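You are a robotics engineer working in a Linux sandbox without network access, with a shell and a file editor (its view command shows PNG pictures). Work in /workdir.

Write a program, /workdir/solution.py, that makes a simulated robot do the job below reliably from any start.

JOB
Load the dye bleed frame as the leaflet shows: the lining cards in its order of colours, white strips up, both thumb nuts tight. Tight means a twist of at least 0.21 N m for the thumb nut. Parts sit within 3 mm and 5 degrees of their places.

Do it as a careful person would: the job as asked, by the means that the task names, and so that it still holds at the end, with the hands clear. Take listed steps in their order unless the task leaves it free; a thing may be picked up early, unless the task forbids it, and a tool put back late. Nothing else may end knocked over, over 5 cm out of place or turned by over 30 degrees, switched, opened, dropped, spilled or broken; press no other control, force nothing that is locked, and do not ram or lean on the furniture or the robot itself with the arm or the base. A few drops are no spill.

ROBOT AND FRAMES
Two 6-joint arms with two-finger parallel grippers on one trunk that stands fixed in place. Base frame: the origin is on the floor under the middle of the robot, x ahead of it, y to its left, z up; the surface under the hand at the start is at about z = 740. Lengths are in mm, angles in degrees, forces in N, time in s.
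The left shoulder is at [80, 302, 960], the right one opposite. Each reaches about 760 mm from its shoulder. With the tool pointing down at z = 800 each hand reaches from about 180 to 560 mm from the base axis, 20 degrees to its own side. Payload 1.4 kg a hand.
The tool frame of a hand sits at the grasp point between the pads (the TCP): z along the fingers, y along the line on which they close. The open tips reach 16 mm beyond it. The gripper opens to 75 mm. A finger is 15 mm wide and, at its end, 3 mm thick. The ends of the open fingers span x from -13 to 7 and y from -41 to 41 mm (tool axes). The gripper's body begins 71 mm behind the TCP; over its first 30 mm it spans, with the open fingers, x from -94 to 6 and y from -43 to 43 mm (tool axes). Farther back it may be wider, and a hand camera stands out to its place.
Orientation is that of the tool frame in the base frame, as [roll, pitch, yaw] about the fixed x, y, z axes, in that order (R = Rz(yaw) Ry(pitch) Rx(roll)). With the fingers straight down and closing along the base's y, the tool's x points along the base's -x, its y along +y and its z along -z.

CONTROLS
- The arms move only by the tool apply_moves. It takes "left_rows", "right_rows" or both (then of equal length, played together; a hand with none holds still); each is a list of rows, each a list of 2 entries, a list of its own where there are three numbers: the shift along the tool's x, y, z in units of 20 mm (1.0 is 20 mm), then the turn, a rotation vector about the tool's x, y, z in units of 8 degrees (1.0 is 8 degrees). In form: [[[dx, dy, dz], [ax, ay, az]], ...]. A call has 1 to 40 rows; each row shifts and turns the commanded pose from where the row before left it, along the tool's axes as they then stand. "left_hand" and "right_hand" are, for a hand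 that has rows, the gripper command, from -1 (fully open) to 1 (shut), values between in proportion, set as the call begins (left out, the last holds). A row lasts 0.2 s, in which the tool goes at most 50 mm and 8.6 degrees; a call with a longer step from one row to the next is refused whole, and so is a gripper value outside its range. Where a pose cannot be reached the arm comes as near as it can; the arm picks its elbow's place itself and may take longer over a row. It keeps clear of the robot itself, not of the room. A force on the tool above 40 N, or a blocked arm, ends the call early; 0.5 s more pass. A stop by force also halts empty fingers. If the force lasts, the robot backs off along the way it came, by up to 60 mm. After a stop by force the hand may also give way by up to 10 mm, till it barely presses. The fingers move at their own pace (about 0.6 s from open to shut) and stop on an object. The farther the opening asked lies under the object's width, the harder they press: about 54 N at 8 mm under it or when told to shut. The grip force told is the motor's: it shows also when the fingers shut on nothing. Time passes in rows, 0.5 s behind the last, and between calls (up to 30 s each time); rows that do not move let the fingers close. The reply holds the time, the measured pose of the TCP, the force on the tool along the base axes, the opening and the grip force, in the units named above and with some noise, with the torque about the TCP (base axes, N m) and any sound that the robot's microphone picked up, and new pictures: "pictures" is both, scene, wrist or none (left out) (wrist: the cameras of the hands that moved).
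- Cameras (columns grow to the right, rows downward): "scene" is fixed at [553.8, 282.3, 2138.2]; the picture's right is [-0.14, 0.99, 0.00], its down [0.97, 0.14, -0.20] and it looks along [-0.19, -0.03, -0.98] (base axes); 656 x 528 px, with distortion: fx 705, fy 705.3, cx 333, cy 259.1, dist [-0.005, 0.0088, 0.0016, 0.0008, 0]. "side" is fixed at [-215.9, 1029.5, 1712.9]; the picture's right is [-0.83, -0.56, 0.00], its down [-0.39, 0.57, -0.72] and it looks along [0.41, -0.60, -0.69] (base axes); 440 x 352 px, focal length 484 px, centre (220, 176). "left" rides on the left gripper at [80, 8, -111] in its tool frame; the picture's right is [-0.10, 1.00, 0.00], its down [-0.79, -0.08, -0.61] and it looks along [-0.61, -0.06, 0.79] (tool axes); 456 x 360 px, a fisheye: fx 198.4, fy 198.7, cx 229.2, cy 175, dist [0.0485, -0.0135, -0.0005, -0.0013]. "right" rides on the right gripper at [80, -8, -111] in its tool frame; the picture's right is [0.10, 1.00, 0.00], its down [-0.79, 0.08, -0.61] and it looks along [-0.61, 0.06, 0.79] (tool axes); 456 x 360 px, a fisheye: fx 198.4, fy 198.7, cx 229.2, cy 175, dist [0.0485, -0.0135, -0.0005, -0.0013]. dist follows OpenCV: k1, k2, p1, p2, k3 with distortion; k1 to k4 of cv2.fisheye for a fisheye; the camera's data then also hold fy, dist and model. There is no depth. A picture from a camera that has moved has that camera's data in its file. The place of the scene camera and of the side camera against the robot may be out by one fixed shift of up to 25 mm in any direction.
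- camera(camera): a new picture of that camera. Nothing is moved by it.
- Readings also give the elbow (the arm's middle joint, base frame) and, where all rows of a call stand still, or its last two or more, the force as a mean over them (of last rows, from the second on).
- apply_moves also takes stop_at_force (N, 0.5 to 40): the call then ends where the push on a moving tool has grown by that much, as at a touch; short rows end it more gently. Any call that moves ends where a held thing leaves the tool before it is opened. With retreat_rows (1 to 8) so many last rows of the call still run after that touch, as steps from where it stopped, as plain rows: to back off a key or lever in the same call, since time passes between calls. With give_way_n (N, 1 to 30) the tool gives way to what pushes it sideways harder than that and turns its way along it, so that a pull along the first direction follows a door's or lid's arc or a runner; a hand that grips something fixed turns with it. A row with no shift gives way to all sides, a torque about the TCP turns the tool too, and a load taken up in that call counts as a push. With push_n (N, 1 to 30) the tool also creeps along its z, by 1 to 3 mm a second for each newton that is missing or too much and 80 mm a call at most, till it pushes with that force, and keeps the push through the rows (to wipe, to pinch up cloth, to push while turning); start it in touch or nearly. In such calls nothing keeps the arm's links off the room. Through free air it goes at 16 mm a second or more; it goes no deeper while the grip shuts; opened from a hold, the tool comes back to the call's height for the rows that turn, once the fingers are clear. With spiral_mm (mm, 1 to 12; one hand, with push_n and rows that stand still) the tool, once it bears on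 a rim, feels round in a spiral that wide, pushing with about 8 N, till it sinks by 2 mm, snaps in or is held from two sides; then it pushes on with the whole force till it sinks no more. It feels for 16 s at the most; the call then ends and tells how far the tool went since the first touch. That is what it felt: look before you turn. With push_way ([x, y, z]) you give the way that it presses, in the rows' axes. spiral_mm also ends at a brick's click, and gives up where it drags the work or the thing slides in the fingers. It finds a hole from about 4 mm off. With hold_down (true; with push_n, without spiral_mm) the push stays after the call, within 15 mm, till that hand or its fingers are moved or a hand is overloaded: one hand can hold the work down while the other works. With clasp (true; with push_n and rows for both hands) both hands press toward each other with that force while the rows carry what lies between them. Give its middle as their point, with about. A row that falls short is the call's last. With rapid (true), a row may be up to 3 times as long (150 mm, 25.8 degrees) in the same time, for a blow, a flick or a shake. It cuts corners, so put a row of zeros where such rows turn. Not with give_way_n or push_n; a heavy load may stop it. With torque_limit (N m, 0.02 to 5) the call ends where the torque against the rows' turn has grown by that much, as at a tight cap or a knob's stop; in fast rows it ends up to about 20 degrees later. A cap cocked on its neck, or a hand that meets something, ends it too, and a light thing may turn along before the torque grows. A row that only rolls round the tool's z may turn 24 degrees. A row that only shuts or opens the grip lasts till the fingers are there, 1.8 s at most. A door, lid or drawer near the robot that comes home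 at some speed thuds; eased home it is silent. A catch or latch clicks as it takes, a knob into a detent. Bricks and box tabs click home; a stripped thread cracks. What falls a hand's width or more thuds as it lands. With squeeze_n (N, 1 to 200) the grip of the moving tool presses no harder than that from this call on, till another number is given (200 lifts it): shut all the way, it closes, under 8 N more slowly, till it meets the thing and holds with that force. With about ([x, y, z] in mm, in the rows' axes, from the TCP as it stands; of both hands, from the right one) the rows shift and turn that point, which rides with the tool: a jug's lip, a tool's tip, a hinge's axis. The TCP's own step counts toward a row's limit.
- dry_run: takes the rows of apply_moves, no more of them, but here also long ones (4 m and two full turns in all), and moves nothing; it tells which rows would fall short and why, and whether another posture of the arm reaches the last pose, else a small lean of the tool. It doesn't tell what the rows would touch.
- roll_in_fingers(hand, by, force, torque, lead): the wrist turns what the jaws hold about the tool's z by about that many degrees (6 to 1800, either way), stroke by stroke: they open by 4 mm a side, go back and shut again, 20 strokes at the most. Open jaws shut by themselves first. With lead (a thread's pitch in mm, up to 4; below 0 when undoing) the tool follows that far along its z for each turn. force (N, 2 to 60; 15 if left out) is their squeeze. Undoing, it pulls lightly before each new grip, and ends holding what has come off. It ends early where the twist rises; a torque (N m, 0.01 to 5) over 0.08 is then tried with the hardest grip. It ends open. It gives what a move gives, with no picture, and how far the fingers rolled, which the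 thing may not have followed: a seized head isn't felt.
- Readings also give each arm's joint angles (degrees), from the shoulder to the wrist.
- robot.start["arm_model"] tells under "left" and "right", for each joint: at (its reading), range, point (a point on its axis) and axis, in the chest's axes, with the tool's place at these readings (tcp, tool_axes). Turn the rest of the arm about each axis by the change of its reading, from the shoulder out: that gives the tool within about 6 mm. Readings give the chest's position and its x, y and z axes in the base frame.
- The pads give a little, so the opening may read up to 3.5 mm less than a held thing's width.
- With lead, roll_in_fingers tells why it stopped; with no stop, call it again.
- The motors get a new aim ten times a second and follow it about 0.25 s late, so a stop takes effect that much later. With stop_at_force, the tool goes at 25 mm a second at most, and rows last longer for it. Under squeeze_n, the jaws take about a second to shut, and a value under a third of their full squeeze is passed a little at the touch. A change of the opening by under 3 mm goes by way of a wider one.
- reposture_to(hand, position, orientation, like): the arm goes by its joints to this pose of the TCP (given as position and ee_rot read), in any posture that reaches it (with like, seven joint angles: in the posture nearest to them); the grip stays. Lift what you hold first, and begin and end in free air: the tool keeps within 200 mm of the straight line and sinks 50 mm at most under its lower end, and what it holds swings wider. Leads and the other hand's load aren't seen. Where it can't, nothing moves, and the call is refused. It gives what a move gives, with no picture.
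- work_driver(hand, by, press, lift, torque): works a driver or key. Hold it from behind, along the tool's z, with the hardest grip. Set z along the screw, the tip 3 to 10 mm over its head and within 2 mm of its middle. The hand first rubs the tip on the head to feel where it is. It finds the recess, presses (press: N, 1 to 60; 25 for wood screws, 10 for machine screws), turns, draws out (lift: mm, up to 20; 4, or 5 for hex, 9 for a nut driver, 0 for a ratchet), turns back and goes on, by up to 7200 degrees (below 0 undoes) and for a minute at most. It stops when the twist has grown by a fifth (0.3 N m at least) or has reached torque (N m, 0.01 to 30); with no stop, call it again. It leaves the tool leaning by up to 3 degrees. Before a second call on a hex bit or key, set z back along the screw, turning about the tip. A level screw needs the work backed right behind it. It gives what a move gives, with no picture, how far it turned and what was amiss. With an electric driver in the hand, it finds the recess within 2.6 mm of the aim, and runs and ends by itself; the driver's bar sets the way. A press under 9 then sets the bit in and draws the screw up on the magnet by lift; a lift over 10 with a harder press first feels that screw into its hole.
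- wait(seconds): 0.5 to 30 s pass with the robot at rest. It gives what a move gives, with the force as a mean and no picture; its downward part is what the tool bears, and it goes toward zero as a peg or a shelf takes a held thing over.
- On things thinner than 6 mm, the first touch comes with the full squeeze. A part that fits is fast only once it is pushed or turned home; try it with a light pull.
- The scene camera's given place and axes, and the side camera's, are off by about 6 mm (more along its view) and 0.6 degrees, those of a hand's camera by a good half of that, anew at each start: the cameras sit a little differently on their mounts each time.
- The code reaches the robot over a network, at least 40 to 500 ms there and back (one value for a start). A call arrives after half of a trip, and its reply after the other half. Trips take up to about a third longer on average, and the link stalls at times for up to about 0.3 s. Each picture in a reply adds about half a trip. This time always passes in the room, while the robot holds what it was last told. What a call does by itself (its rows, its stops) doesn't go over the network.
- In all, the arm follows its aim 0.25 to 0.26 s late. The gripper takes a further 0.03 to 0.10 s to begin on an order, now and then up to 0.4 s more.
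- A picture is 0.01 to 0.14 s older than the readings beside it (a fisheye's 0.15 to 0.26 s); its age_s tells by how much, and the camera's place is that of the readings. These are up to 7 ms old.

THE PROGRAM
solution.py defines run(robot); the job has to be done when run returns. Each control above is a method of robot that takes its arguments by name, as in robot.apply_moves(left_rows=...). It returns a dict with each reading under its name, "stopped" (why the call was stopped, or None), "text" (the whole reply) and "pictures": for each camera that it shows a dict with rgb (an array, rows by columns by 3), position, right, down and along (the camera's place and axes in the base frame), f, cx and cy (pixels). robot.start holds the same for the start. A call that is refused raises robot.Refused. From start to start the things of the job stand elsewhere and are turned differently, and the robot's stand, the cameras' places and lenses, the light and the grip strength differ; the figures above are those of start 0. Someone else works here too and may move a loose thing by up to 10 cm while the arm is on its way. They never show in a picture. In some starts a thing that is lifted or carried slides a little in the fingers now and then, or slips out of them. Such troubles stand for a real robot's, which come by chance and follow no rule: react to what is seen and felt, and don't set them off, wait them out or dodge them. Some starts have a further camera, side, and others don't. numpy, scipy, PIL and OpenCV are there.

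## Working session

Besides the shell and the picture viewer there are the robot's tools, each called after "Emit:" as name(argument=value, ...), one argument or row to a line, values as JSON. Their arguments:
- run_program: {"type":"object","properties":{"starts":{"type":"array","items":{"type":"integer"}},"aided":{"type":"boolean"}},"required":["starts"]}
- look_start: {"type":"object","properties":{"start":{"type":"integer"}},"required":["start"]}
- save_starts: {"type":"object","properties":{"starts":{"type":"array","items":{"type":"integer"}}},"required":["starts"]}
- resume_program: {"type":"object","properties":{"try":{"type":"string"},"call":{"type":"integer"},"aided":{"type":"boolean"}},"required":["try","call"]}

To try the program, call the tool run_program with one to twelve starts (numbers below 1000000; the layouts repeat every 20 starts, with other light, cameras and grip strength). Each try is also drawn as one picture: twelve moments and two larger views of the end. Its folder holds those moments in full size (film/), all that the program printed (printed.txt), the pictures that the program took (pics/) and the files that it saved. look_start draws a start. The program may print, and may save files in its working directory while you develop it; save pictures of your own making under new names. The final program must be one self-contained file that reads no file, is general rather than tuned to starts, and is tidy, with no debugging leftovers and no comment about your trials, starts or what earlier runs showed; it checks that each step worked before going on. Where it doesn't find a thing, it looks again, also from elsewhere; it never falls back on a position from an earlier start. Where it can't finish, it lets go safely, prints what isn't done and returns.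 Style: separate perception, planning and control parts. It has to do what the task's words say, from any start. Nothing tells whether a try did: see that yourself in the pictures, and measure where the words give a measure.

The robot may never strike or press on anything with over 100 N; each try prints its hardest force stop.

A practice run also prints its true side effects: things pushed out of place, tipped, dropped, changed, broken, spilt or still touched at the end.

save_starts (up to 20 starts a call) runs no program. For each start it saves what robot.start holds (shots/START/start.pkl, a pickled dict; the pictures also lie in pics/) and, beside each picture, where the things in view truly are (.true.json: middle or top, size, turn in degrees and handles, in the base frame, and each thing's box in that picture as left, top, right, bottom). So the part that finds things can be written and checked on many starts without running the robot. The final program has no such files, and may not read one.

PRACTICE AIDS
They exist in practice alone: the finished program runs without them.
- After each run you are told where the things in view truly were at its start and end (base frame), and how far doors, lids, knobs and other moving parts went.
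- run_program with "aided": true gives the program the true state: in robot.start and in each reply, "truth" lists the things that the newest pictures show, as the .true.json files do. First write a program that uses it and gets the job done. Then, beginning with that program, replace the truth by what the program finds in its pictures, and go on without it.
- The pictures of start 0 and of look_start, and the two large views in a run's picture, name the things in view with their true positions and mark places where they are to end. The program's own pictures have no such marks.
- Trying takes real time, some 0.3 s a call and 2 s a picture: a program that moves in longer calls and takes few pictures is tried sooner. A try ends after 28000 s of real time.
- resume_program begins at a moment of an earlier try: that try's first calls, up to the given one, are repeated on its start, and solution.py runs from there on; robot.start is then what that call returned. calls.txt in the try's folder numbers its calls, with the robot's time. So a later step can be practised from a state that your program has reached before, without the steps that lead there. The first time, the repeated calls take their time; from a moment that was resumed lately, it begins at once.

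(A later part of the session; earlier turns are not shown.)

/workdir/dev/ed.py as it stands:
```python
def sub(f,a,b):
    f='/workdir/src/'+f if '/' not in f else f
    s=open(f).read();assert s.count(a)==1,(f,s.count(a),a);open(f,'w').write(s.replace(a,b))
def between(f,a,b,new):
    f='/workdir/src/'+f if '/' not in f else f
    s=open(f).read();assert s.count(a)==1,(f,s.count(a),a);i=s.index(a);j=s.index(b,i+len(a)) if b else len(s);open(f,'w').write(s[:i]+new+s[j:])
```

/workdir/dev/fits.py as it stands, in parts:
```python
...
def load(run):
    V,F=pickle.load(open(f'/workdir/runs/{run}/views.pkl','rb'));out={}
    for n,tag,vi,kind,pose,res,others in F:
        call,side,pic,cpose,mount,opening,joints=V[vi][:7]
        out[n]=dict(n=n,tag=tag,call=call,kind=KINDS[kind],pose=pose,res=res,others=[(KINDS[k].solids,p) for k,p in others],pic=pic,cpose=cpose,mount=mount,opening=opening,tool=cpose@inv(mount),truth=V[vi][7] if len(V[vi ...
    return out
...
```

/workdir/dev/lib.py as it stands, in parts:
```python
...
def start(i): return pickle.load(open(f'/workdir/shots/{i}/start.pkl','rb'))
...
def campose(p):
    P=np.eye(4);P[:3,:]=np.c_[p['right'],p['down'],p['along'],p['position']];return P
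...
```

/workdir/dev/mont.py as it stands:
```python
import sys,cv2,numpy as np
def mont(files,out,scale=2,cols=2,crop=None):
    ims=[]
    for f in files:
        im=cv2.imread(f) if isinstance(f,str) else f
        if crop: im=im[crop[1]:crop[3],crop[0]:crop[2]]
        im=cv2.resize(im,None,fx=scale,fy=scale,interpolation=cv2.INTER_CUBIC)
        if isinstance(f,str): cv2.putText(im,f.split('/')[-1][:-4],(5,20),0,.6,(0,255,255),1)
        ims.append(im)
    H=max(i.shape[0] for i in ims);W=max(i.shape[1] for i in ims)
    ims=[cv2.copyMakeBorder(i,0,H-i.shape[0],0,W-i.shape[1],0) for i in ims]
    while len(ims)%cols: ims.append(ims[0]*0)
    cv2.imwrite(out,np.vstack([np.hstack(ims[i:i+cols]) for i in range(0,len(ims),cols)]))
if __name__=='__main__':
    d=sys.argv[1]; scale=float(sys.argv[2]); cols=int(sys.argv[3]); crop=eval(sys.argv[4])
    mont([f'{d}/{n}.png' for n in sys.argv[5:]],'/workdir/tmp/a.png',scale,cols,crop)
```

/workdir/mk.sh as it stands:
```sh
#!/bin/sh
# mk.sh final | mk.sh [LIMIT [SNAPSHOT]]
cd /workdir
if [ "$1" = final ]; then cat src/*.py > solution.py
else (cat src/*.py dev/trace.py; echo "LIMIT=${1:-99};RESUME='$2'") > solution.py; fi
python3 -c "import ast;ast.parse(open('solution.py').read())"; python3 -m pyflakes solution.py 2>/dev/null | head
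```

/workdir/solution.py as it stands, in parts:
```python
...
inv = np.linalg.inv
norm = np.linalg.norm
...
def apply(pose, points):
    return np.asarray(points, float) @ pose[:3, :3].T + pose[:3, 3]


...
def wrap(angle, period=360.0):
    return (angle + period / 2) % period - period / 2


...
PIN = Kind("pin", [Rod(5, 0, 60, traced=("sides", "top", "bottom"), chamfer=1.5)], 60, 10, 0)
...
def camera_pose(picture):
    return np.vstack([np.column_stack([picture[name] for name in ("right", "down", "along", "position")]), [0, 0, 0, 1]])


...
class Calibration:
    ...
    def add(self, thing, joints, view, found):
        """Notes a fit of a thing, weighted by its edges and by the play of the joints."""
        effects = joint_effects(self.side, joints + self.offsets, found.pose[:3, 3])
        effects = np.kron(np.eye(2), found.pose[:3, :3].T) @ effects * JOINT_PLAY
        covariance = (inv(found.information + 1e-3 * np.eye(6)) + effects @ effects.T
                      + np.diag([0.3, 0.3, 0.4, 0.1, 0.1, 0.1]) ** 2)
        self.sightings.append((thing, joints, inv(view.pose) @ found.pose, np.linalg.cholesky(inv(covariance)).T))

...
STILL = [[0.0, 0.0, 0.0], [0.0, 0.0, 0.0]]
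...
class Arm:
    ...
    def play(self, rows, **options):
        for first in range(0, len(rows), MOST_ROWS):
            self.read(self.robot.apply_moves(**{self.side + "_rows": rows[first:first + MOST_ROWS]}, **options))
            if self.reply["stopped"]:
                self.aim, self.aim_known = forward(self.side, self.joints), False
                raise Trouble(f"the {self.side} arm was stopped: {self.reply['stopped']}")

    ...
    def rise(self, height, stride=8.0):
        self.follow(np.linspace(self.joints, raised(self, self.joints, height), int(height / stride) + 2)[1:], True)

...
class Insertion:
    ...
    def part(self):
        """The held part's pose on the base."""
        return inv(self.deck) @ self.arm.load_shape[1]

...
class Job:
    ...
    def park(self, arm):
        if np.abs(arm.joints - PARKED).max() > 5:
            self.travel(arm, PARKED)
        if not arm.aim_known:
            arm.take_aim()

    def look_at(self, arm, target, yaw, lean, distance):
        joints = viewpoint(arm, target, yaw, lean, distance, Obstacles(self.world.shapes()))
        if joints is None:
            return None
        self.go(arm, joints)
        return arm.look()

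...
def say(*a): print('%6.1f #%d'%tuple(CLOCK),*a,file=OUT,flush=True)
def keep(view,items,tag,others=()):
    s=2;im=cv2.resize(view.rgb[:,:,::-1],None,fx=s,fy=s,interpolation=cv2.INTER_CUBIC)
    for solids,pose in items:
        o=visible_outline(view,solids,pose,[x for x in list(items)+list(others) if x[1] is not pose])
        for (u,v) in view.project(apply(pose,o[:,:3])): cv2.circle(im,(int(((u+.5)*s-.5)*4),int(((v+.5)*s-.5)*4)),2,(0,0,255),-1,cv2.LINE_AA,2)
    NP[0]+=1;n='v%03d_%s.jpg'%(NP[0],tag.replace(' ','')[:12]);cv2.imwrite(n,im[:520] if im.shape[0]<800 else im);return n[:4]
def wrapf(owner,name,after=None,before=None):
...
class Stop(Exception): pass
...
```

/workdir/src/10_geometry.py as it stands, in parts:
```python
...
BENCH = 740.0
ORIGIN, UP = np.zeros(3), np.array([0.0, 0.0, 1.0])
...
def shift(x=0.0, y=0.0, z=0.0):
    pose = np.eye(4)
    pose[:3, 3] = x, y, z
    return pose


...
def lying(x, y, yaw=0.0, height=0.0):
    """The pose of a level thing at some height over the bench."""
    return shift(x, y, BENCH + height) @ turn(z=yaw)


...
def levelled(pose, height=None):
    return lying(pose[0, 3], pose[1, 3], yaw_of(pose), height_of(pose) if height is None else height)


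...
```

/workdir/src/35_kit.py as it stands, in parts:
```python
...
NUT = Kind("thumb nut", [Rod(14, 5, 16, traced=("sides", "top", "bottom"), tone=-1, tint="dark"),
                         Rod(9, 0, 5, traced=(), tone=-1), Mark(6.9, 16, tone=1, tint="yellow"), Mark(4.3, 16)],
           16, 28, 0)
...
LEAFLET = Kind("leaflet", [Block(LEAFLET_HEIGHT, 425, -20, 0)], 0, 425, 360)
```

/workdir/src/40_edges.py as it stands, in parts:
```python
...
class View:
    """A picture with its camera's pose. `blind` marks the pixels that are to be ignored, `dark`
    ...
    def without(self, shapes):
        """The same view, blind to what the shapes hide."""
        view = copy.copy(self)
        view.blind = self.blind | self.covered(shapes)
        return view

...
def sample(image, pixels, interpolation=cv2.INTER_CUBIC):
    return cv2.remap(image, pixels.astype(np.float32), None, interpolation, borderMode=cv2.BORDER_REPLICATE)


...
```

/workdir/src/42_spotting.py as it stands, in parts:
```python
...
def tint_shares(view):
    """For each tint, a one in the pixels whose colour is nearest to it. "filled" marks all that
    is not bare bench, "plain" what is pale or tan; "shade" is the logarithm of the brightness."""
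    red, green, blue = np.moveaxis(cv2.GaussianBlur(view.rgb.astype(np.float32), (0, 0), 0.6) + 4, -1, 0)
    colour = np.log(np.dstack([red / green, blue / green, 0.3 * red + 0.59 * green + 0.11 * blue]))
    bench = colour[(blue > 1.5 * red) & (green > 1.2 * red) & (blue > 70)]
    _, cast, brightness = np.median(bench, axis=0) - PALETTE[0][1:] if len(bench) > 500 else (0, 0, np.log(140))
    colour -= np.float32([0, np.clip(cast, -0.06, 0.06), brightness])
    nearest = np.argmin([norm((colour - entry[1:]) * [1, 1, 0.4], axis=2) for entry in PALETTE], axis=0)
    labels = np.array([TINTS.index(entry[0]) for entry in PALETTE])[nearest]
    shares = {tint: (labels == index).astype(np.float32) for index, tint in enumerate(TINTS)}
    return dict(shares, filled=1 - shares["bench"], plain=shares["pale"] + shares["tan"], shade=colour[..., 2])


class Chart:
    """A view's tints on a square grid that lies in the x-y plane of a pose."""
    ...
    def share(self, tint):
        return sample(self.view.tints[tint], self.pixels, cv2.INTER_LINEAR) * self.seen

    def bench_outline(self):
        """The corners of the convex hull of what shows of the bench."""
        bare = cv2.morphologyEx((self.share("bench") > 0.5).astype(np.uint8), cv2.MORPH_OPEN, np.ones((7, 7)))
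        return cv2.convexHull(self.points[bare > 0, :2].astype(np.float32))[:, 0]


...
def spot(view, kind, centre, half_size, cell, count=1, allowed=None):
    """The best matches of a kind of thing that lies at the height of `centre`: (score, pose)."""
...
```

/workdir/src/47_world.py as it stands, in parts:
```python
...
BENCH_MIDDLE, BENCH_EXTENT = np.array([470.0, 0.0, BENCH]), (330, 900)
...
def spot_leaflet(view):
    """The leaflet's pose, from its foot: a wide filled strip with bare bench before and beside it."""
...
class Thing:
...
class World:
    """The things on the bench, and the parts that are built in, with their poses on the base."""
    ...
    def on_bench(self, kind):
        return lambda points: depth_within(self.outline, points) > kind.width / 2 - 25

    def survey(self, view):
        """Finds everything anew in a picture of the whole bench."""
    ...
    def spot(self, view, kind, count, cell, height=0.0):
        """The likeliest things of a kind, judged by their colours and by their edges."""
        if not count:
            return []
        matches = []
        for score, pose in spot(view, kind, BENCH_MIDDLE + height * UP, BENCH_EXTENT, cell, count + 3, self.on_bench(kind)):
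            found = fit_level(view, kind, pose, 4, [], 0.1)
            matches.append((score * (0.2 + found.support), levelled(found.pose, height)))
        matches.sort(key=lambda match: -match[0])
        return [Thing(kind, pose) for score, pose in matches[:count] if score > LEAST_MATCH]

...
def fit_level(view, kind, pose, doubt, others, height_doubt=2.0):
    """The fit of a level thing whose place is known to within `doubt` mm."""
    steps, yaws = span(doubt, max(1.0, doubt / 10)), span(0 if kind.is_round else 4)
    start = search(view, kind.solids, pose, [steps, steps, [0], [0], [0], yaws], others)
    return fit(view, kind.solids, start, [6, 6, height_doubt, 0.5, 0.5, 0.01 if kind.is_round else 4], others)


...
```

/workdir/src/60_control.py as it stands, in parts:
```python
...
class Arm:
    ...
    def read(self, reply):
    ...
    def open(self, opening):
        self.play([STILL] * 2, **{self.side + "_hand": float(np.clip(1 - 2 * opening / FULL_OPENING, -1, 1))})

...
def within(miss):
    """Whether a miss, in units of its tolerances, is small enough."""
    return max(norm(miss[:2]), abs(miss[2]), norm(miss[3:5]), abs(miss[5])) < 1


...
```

```bash
cd /workdir && cat > dev/t2.py <<'E'
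exec(open('/workdir/dev/lib.py').read())
def pic_of(f):
    j=json.load(open(f[:-4]+'.json'));j['rgb']=cv2.imread(f)[:,:,::-1].copy();return j
def scenes():
    for d in sorted(glob.glob('/workdir/runs/019_start*')+glob.glob('/workdir/runs/018_start*')):
        yield d[14:],pic_of(sorted(glob.glob(d+'/pics/*scene.png'))[0])
    for i in range(40): yield 's%d'%i,start(i)['pictures']['scene']
if __name__=='__main__':
  import itertools
  for name,p in scenes():
    v=View(p,campose(p));W=World();W.outline=Chart(v,shift(*BENCH_MIDDLE),BENCH_EXTENT,4).bench_outline()
    leaf=spot_leaflet(v);v=v.within(np.c_[W.outline,np.full(len(W.outline),BENCH)]).without([(LEAFLET.solids,leaf)])
    r=[]
    for score,pose in spot(v,NUT,BENCH_MIDDLE,BENCH_EXTENT,1.5,5,W.on_bench(NUT)):
        f=fit_level(v,NUT,pose,4,[],0.1);r.append((score*(0.2+f.support),score,f.support))
    print(name,' '.join('%.2f(%.2f,%.2f)'%x for x in sorted(r)[::-1][:4]))
E
sed -i 's/Mark(6.9, 16, tone=1, tint="yellow")/Mark(6.9, 16, tone=1, tint="bright")/' src/35_kit.py
python3 - <<'E'
exec(open('/workdir/dev/ed.py').read())
sub('42_spotting.py','''plain=shares["pale"] + shares["tan"], shade=colour[..., 2])''','''plain=shares["pale"] + shares["tan"],
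                bright=shares["pale"] + shares["yellow"], shade=colour[..., 2])''')
E
python3 dev/t2.py 2>&1 | cut -c1-100
```

```text
018_start0 0.98(0.83,0.99) 0.96(0.80,1.00) 0.24(0.37,0.45) 0.20(0.43,0.27)
018_start10 0.58(0.56,0.84) 0.20(0.37,0.35) 0.18(0.35,0.31) 0.14(0.28,0.31)
018_start15 0.92(0.86,0.87) 0.63(0.53,1.00) 0.21(0.39,0.33) 0.20(0.41,0.28)
018_start2 0.79(0.68,0.95) 0.17(0.34,0.31) 0.17(0.37,0.27) 0.17(0.30,0.37)
019_start0 0.98(0.83,0.99) 0.96(0.80,1.00) 0.24(0.37,0.45) 0.20(0.43,0.27)
019_start10 0.58(0.56,0.84) 0.20(0.37,0.35) 0.18(0.35,0.31) 0.14(0.28,0.31)
019_start11 0.61(0.52,0.97) 0.45(0.39,0.96) 0.20(0.31,0.46) 0.13(0.29,0.27)
019_start14 0.82(0.75,0.90) 0.54(0.49,0.89) 0.16(0.30,0.33) 0.13(0.29,0.25)
019_start15 0.92(0.86,0.87) 0.63(0.53,1.00) 0.21(0.39,0.33) 0.20(0.41,0.28)
019_start17 0.16(0.31,0.32) 0.16(0.31,0.31) 0.15(0.32,0.26) 0.10(0.25,0.20)
019_start18 0.56(0.49,0.95) 0.49(0.44,0.91) 0.31(0.60,0.32) 0.23(0.41,0.36)
019_start2 0.79(0.68,0.95) 0.17(0.34,0.31) 0.17(0.37,0.27) 0.17(0.30,0.37)
s0 0.98(0.83,0.99) 0.96(0.80,1.00) 0.24(0.37,0.45) 0.20(0.43,0.27)
s1 0.99(0.91,0.89) 0.94(0.85,0.90) 0.21(0.42,0.31) 0.18(0.32,0.36)
s2 0.79(0.68,0.95) 0.17(0.34,0.31) 0.17(0.37,0.27) 0.17(0.30,0.37)
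s3 0.72(0.64,0.93) 0.64(0.66,0.77) 0.24(0.43,0.35) 0.19(0.39,0.28)
s4 0.96(0.83,0.96) 0.18(0.38,0.26) 0.16(0.27,0.39) 0.14(0.36,0.20)
s5 0.56(0.51,0.90) 0.55(0.51,0.87) 0.18(0.36,0.29) 0.15(0.31,0.27)
s6 0.76(0.71,0.87) 0.69(0.63,0.90) 0.16(0.26,0.40) 0.14(0.28,0.29)
s7 0.55(0.50,0.89) 0.16(0.32,0.31) 0.11(0.30,0.17) 0.11(0.32,0.14)
s8 0.74(0.68,0.88) 0.18(0.34,0.32) 0.16(0.39,0.21) 0.15(0.31,0.29)
s9 0.68(0.60,0.93) 0.42(0.38,0.88) 0.17(0.31,0.35) 0.14(0.27,0.32)
s10 0.58(0.56,0.84) 0.20(0.37,0.35) 0.18(0.35,0.31) 0.14(0.28,0.31)
s11 0.61(0.52,0.97) 0.45(0.39,0.96) 0.20(0.31,0.46) 0.13(0.29,0.27)
s12 0.55(0.48,0.95) 0.19(0.34,0.35) 0.16(0.33,0.29) 0.16(0.30,0.32)
s13 0.93(0.77,1.00) 0.89(0.75,1.00) 0.22(0.43,0.32) 0.18(0.34,0.32)
s14 0.82(0.75,0.90) 0.54(0.49,0.89) 0.16(0.30,0.33) 0.13(0.29,0.25)
s15 0.92(0.86,0.87) 0.63(0.53,1.00) 0.21(0.39,0.33) 0.20(0.41,0.28)
s16 0.93(0.83,0.91) 0.85(0.81,0.85) 0.16(0.27,0.38) 0.12(0.24,0.29)
s17 0.16(0.31,0.32) 0.16(0.31,0.31) 0.15(0.32,0.26) 0.10(0.25,0.20)
s18 0.56(0.49,0.95) 0.49(0.44,0.91) 0.31(0.60,0.32) 0.23(0.41,0.36)
s19 0.15(0.31,0.29) 0.13(0.28,0.27) 0.11(0.24,0.27) 0.10(0.26,0.20)
s20 0.83(0.74,0.92) 0.75(0.68,0.91) 0.24(0.42,0.36) 0.23(0.39,0.39)
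s21 1.07(1.01,0.87) 1.04(0.97,0.87) 0.21(0.32,0.44) 0.15(0.31,0.29)
s22 0.90(0.82,0.90) 0.53(0.45,0.97) 0.21(0.38,0.36) 0.19(0.40,0.27)
s23 0.93(0.87,0.87) 0.70(0.65,0.88) 0.17(0.28,0.40) 0.14(0.28,0.29)
s24 0.79(0.72,0.89) 0.22(0.39,0.36) 0.19(0.32,0.41) 0.18(0.33,0.34)
s25 0.75(0.72,0.85) 0.69(0.58,0.99) 0.13(0.28,0.27) 0.11(0.34,0.13)
s26 0.65(0.65,0.80) 0.26(0.45,0.36) 0.24(0.42,0.38) 0.14(0.33,0.22)
s27 0.64(0.59,0.88) 0.56(0.54,0.84) 0.17(0.28,0.40) 0.16(0.32,0.31)
s28 0.38(0.40,0.75) 0.37(0.57,0.46) 0.17(0.31,0.37) 0.17(0.32,0.32)
s29 0.64(0.65,0.79) 0.37(0.40,0.73) 0.21(0.32,0.45) 0.20(0.34,0.37)
s30 0.79(0.71,0.90) 0.64(0.55,0.97) 0.19(0.29,0.44) 0.13(0.23,0.38)
s31 0.68(0.59,0.95) 0.21(0.40,0.34) 0.14(0.27,0.31) 0.13(0.27,0.28)
s32 0.63(0.54,0.96) 0.48(0.42,0.94) 0.21(0.43,0.29) 0.17(0.41,0.22)
s33 0.93(0.80,0.96) 0.69(0.65,0.86) 0.21(0.44,0.29) 0.18(0.28,0.43)
s34 0.65(0.59,0.90) 0.21(0.29,0.50) 0.21(0.33,0.43) 0.15(0.31,0.29)
s35 0.88(0.83,0.86) 0.27(0.24,0.90) 0.12(0.22,0.36) 0.10(0.21,0.30)
s36 0.68(0.59,0.95) 0.59(0.50,0.97) 0.27(0.42,0.44) 0.26(0.38,0.47)
s37 0.57(0.49,0.97) 0.22(0.41,0.35) 0.15(0.36,0.22) 0.14(0.32,0.23)
s38 0.45(0.40,0.94) 0.42(0.37,0.92) 0.28(0.44,0.44) 0.15(0.33,0.26)
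s39 1.04(0.90,0.96) 0.92(0.81,0.94) 0.17(0.30,0.36) 0.17(0.28,0.40)
```

```bash
cd /workdir && sed -i "s#scene.png'))\[0\])#scene.png'))[1])#; s#for i in range(40): yield#for i in range(0): yield#; s#+glob.glob('/workdir/runs/018_start\*')##; s#runs/019_start\*#runs/'+sys.argv[1]+'_start*#" dev/t2.py && python3 dev/t2.py 019 2>&1 | cut -c1-100
```

```text
019_start0 0.92(0.77,1.00) 0.86(0.74,0.97) 0.23(0.38,0.40) 0.13(0.22,0.36)
019_start10 0.64(0.59,0.89) 0.15(0.26,0.38) 0.08(0.19,0.22) 0.08(0.17,0.25)
019_start11 0.85(0.73,0.96) 0.61(0.52,0.97) 0.16(0.28,0.38) 0.16(0.28,0.36)
019_start14 0.80(0.72,0.92) 0.27(0.24,0.93) 0.16(0.30,0.33) 0.14(0.26,0.35)
019_start15 0.97(0.91,0.87) 0.71(0.59,1.00) 0.17(0.28,0.42) 0.13(0.21,0.42)
019_start17 0.43(0.41,0.85) 0.37(0.36,0.82) 0.14(0.28,0.29) 0.10(0.29,0.14)
019_start18 0.58(0.51,0.94) 0.47(0.41,0.95) 0.20(0.42,0.27) 0.19(0.37,0.31)
019_start2 0.88(0.77,0.95) 0.58(0.50,0.95) 0.15(0.29,0.33) 0.15(0.30,0.31)
```

```bash
cd /workdir && cat > dev/t3.py <<'E'
__name__='x';exec(open('/workdir/dev/t2.py').read())
ims=[]
for s,at in ((10,(345,352)),(14,None)):
    p=pic_of(sorted(glob.glob(f'/workdir/runs/019_start{s}/pics/*scene.png'))[1]);v=View(p,campose(p))
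    W=World();W.outline=Chart(v,shift(*BENCH_MIDDLE),BENCH_EXTENT,4).bench_outline()
    leaf=spot_leaflet(v);v=v.within(np.c_[W.outline,np.full(len(W.outline),BENCH)]).without([(LEAFLET.solids,leaf)])
    for score,pose in spot(v,NUT,BENCH_MIDDLE,BENCH_EXTENT,1.5,3,W.on_bench(NUT)):
        f=fit_level(v,NUT,pose,4,[],0.1);print(s,score,f.support,pose[:2,3],f.pose[:2,3])
    c=Chart(v,lying(*(at or (385,390)),0,16),(36,36),1.5)
    row=[sample(v.rgb,c.pixels)[:,:,::-1]]+[np.dstack([(c.share(t)*255).astype(np.uint8)]*3) for t in('dark','bright','bench','tan')]+[np.dstack([((c.share('shade')+1)*128).clip(0,255).astype(np.uint8)]*3)]
    ims.append(cv2.resize(np.hstack(row),None,fx=4,fy=4,interpolation=cv2.INTER_NEAREST))
cv2.imwrite('tmp/b.png',np.vstack(ims))
E
python3 dev/t3.py
```

```text
10 0.5895867347717285 0.8918918918918919 [459.5 349.5] [458.06 351.13]
10 0.2617923617362976 0.375 [518. 165.] [522.65 169.69]
10 0.20676663517951965 0.168141592920354 [536. -93.] [535.73 -92.18]
14 0.7205073237419128 0.9166666666666666 [551. 303.] [550.32 304.83]
14 0.3043346405029297 0.3333333333333333 [506.  274.5] [505.51 274.17]
14 0.26308685541152954 0.3482142857142857 [477.5 267. ] [471.53 270.27]
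```

View /workdir/tmp/b.png

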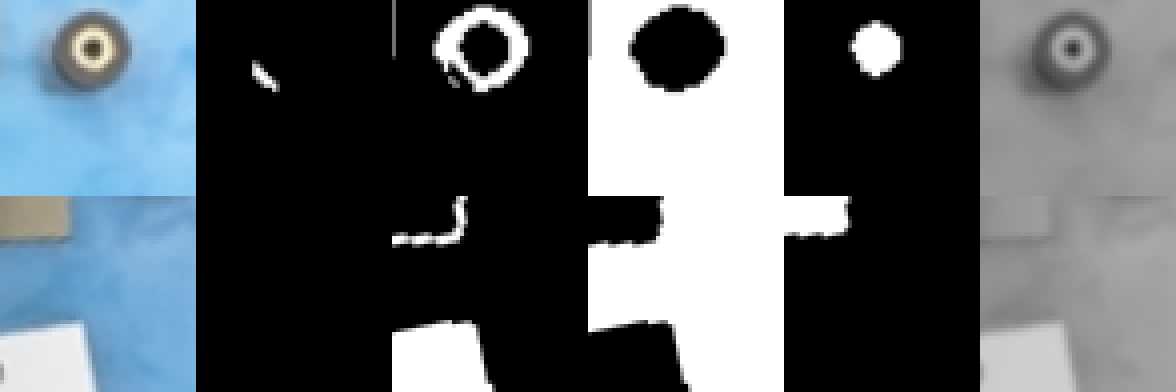

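```bash
cd /workdir && python3 - <<'E'
exec(open('/workdir/dev/ed.py').read())
sub('42_spotting.py','''bright=shares["pale"] + shares["yellow"]''','''bright=shares["pale"] + shares["tan"] + shares["yellow"]''')
E
cat > dev/t2.py <<'E'
exec(open('/workdir/dev/lib.py').read())
def pic_of(f):
    j=json.load(open(f[:-4]+'.json'));j['rgb']=cv2.imread(f)[:,:,::-1].copy();return j
def scenes(pat):
    for d in sorted(glob.glob(f'/workdir/runs/{pat}_start*')):
        yield d[14:],pic_of(sorted(glob.glob(d+'/pics/*scene.png'))[1])
if __name__=='__main__':
  SC=[]
  def wspot(self, view, kind, count, cell, height=0.0):
        if not count: return []
        matches = []
        for score, pose in spot(view, kind, BENCH_MIDDLE + height * UP, BENCH_EXTENT, cell, count + 5,self.on_bench(kind)):
            found = fit_level(view, kind, pose, 4, [], 0.1)
            matches.append((score * found.support**2,found.support, levelled(found.pose, height)))
        matches.sort(key=lambda match: -match[0]);SC.append(kind.name[:3]+' '+'/'.join('%.0f(%.0f)'%(100*f[0],100*f[1]) for f in matches[count-1:count+1]))
        return [Thing(kind, pose) for score,_, pose in matches[:count]]
  World.spot=wspot
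  for name,p in scenes(sys.argv[1]):
    v=View(p,campose(p));W=World();SC.clear();W.survey(v);print(name[9:],' '.join(SC))
E
python3 dev/t2.py 019
```

```text
0 tra 30(55)/2(25) pin 64(82)/9(54) bas 94(100)/1(36) red 80(93)/15(63) gre 70(86)/17(65) yel 81(93)/22(71) pur 71(87)/10(51) top 60(70)/12(48) pla 52(68)/5(46) thu 87(97)/6(39) was 96(100)/8(78)
10 tra 18(42)/2(21) pin 41(66)/7(48) bas 96(100)/1(31) red 67(84)/11(53) gre 39(66)/12(58) yel 88(96)/23(73) pur 52(75)/7(39) top 88(81)/15(51) pla 68(86)/4(44) thu 19(86)/2(36) was 97(100)/4(73)
11 tra 26(51)/2(23) pin 45(71)/7(47) bas 82(100)/3(43) red 84(94)/15(62) gre 77(91)/19(68) yel 83(94)/21(72) pur 81(93)/13(58) top 71(80)/2(22) pla 56(67)/9(62) thu 58(97)/4(34) was 94(100)/5(85)
14 tra 18(43)/1(15) pin 41(66)/6(44) bas 85(100)/1(35) red 75(89)/7(45) gre 71(86)/10(52) yel 89(99)/24(74) pur 75(89)/11(54) top 35(53)/9(43) pla 54(69)/16(84) thu 31(93)/3(41) was 94(100)/9(81)
15 tra 19(44)/3(28) pin 62(82)/9(51) bas 92(98)/2(50) red 59(83)/16(66) gre 63(84)/19(71) yel 83(97)/21(72) pur 62(84)/9(47) top 82(76)/17(53) pla 74(78)/9(56) thu 74(100)/5(42) was 80(92)/8(81)
17 tra 19(44)/1(19) pin 27(54)/5(40) bas 81(95)/2(47) red 63(83)/11(54) gre 37(62)/13(57) yel 91(100)/30(80) pur 56(77)/14(57) top 49(62)/16(55) pla 86(86)/5(43) thu 30(84)/3(40) was 91(100)/5(72)
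18 tra 25(50)/3(25) pin 66(84)/8(54) bas 66(100)/1(40) red 77(90)/15(63) gre 66(84)/11(55) yel 86(94)/23(74) pur 80(92)/12(56) top 47(62)/10(43) pla 56(67)/13(71) thu 54(94)/5(39) was 87(100)/8(86)
2 tra 12(36)/2(21) pin 41(66)/8(48) bas 84(100)/1(43) red 71(87)/10(47) gre 62(83)/14(57) yel 87(98)/13(60) pur 63(82)/9(46) top 45(62)/10(45) pla 68(75)/7(58) thu 56(95)/6(60) was 92(100)/7(78)
```

```bash
cd /workdir && sed -i 's/BENCH_EXTENT, cell, count + 3, self.on_bench/BENCH_EXTENT, cell, count + 5, self.on_bench/' src/47_world.py && cat > dev/drops.py <<'E'

# ---- drop survey (development)
START=int(os.getcwd().split('start')[-1]);RNG=np.random.default_rng(START)
class Dropped(Exception): pass
PLAN=[None];DATA=[]
def things_of(reply):
    T=reply.get('truth') or [];return T['things'] if isinstance(T,dict) else T
def _maybe(r,c,*a,**k):
    if PLAN[0] is None: return
    stage='approach' if k.get('clear') else 'hover86' if c.part()[2,3]>80 else 'low' if c.part()[2,3]>66 else 'x'
    if stage==PLAN[0]:
        say('DROP',stage,c.part()[:3,3]);c.arm.open(c.slot.kind.width+5);c.arm.play([STILL]*3);raise Dropped()
wrapf(Insertion,'watch',_maybe)
_fill=Job.fill
def fill2(j,slot):
    PLAN[0]=None if slot.kind is PIN else RNG.choice(['approach','approach','approach','hover86','low'])
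    try: return _fill(j,slot)
    except Dropped: pass
    arm=j.builder;arm.load=None;arm.rise(50);views=[];T=[]
    for yaw in (0,70,-70):
        v=j.look_at(arm,j.world.base.pose[:3,3]+30*UP,yaw,10,150)
        if v: views.append((v.picture,v.pose,arm.calibration.mount,arm.opening));T=T or things_of(arm.reply);keep(v,[],'fallen')
    j.park(arm);r=j.robot.camera(camera='scene');T+=things_of(r);p=r['pictures']['scene']
    DATA.append(dict(stage=PLAN[0],kind=slot.kind.name,views=views,scene=(p,camera_pose(p)@j.scene_error),truth=T,base=j.world.base.pose,built=[(k.name,s) for k,s in j.world.built],seat=slot.seat,cal={k:v for k,v in arm.calibration.__dict__.items() if k!='sightings'},side=arm.side))
    pickle.dump(DATA,open('drops.pkl','wb'))
    b=[t for t in T if t['name']=='frame base'][0];B=lying(*b['centre'][:2],b['yaw']);bad=False;seen=set()
    for t in T:
        if ('card' in t['name'] or 'plate' in t['name']) and not(t['tilt']==0 and t['centre'][2] in (753,754,755)) and tuple(t['centre']) not in seen:
            seen.add(tuple(t['centre']));q=apply(inv(B),t['centre']);say('FELL',PLAN[0],t['name'],q.round(0),'tilt',t['tilt'],'yaw',wrap(t['yaw']-b['yaw'],180))
            bad|=norm(q[:2])<95 and (norm(q[:2])>4 or t['tilt']>3)
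    if bad: raise Stop()
    j.world.built.append((slot.kind,slot.seat))
Job.fill=fill2
E
./mk.sh 13 && cat dev/drops.py >> solution.py && python3 -c "import ast;ast.parse(open('solution.py').read())"
```

```text
(no output)
```

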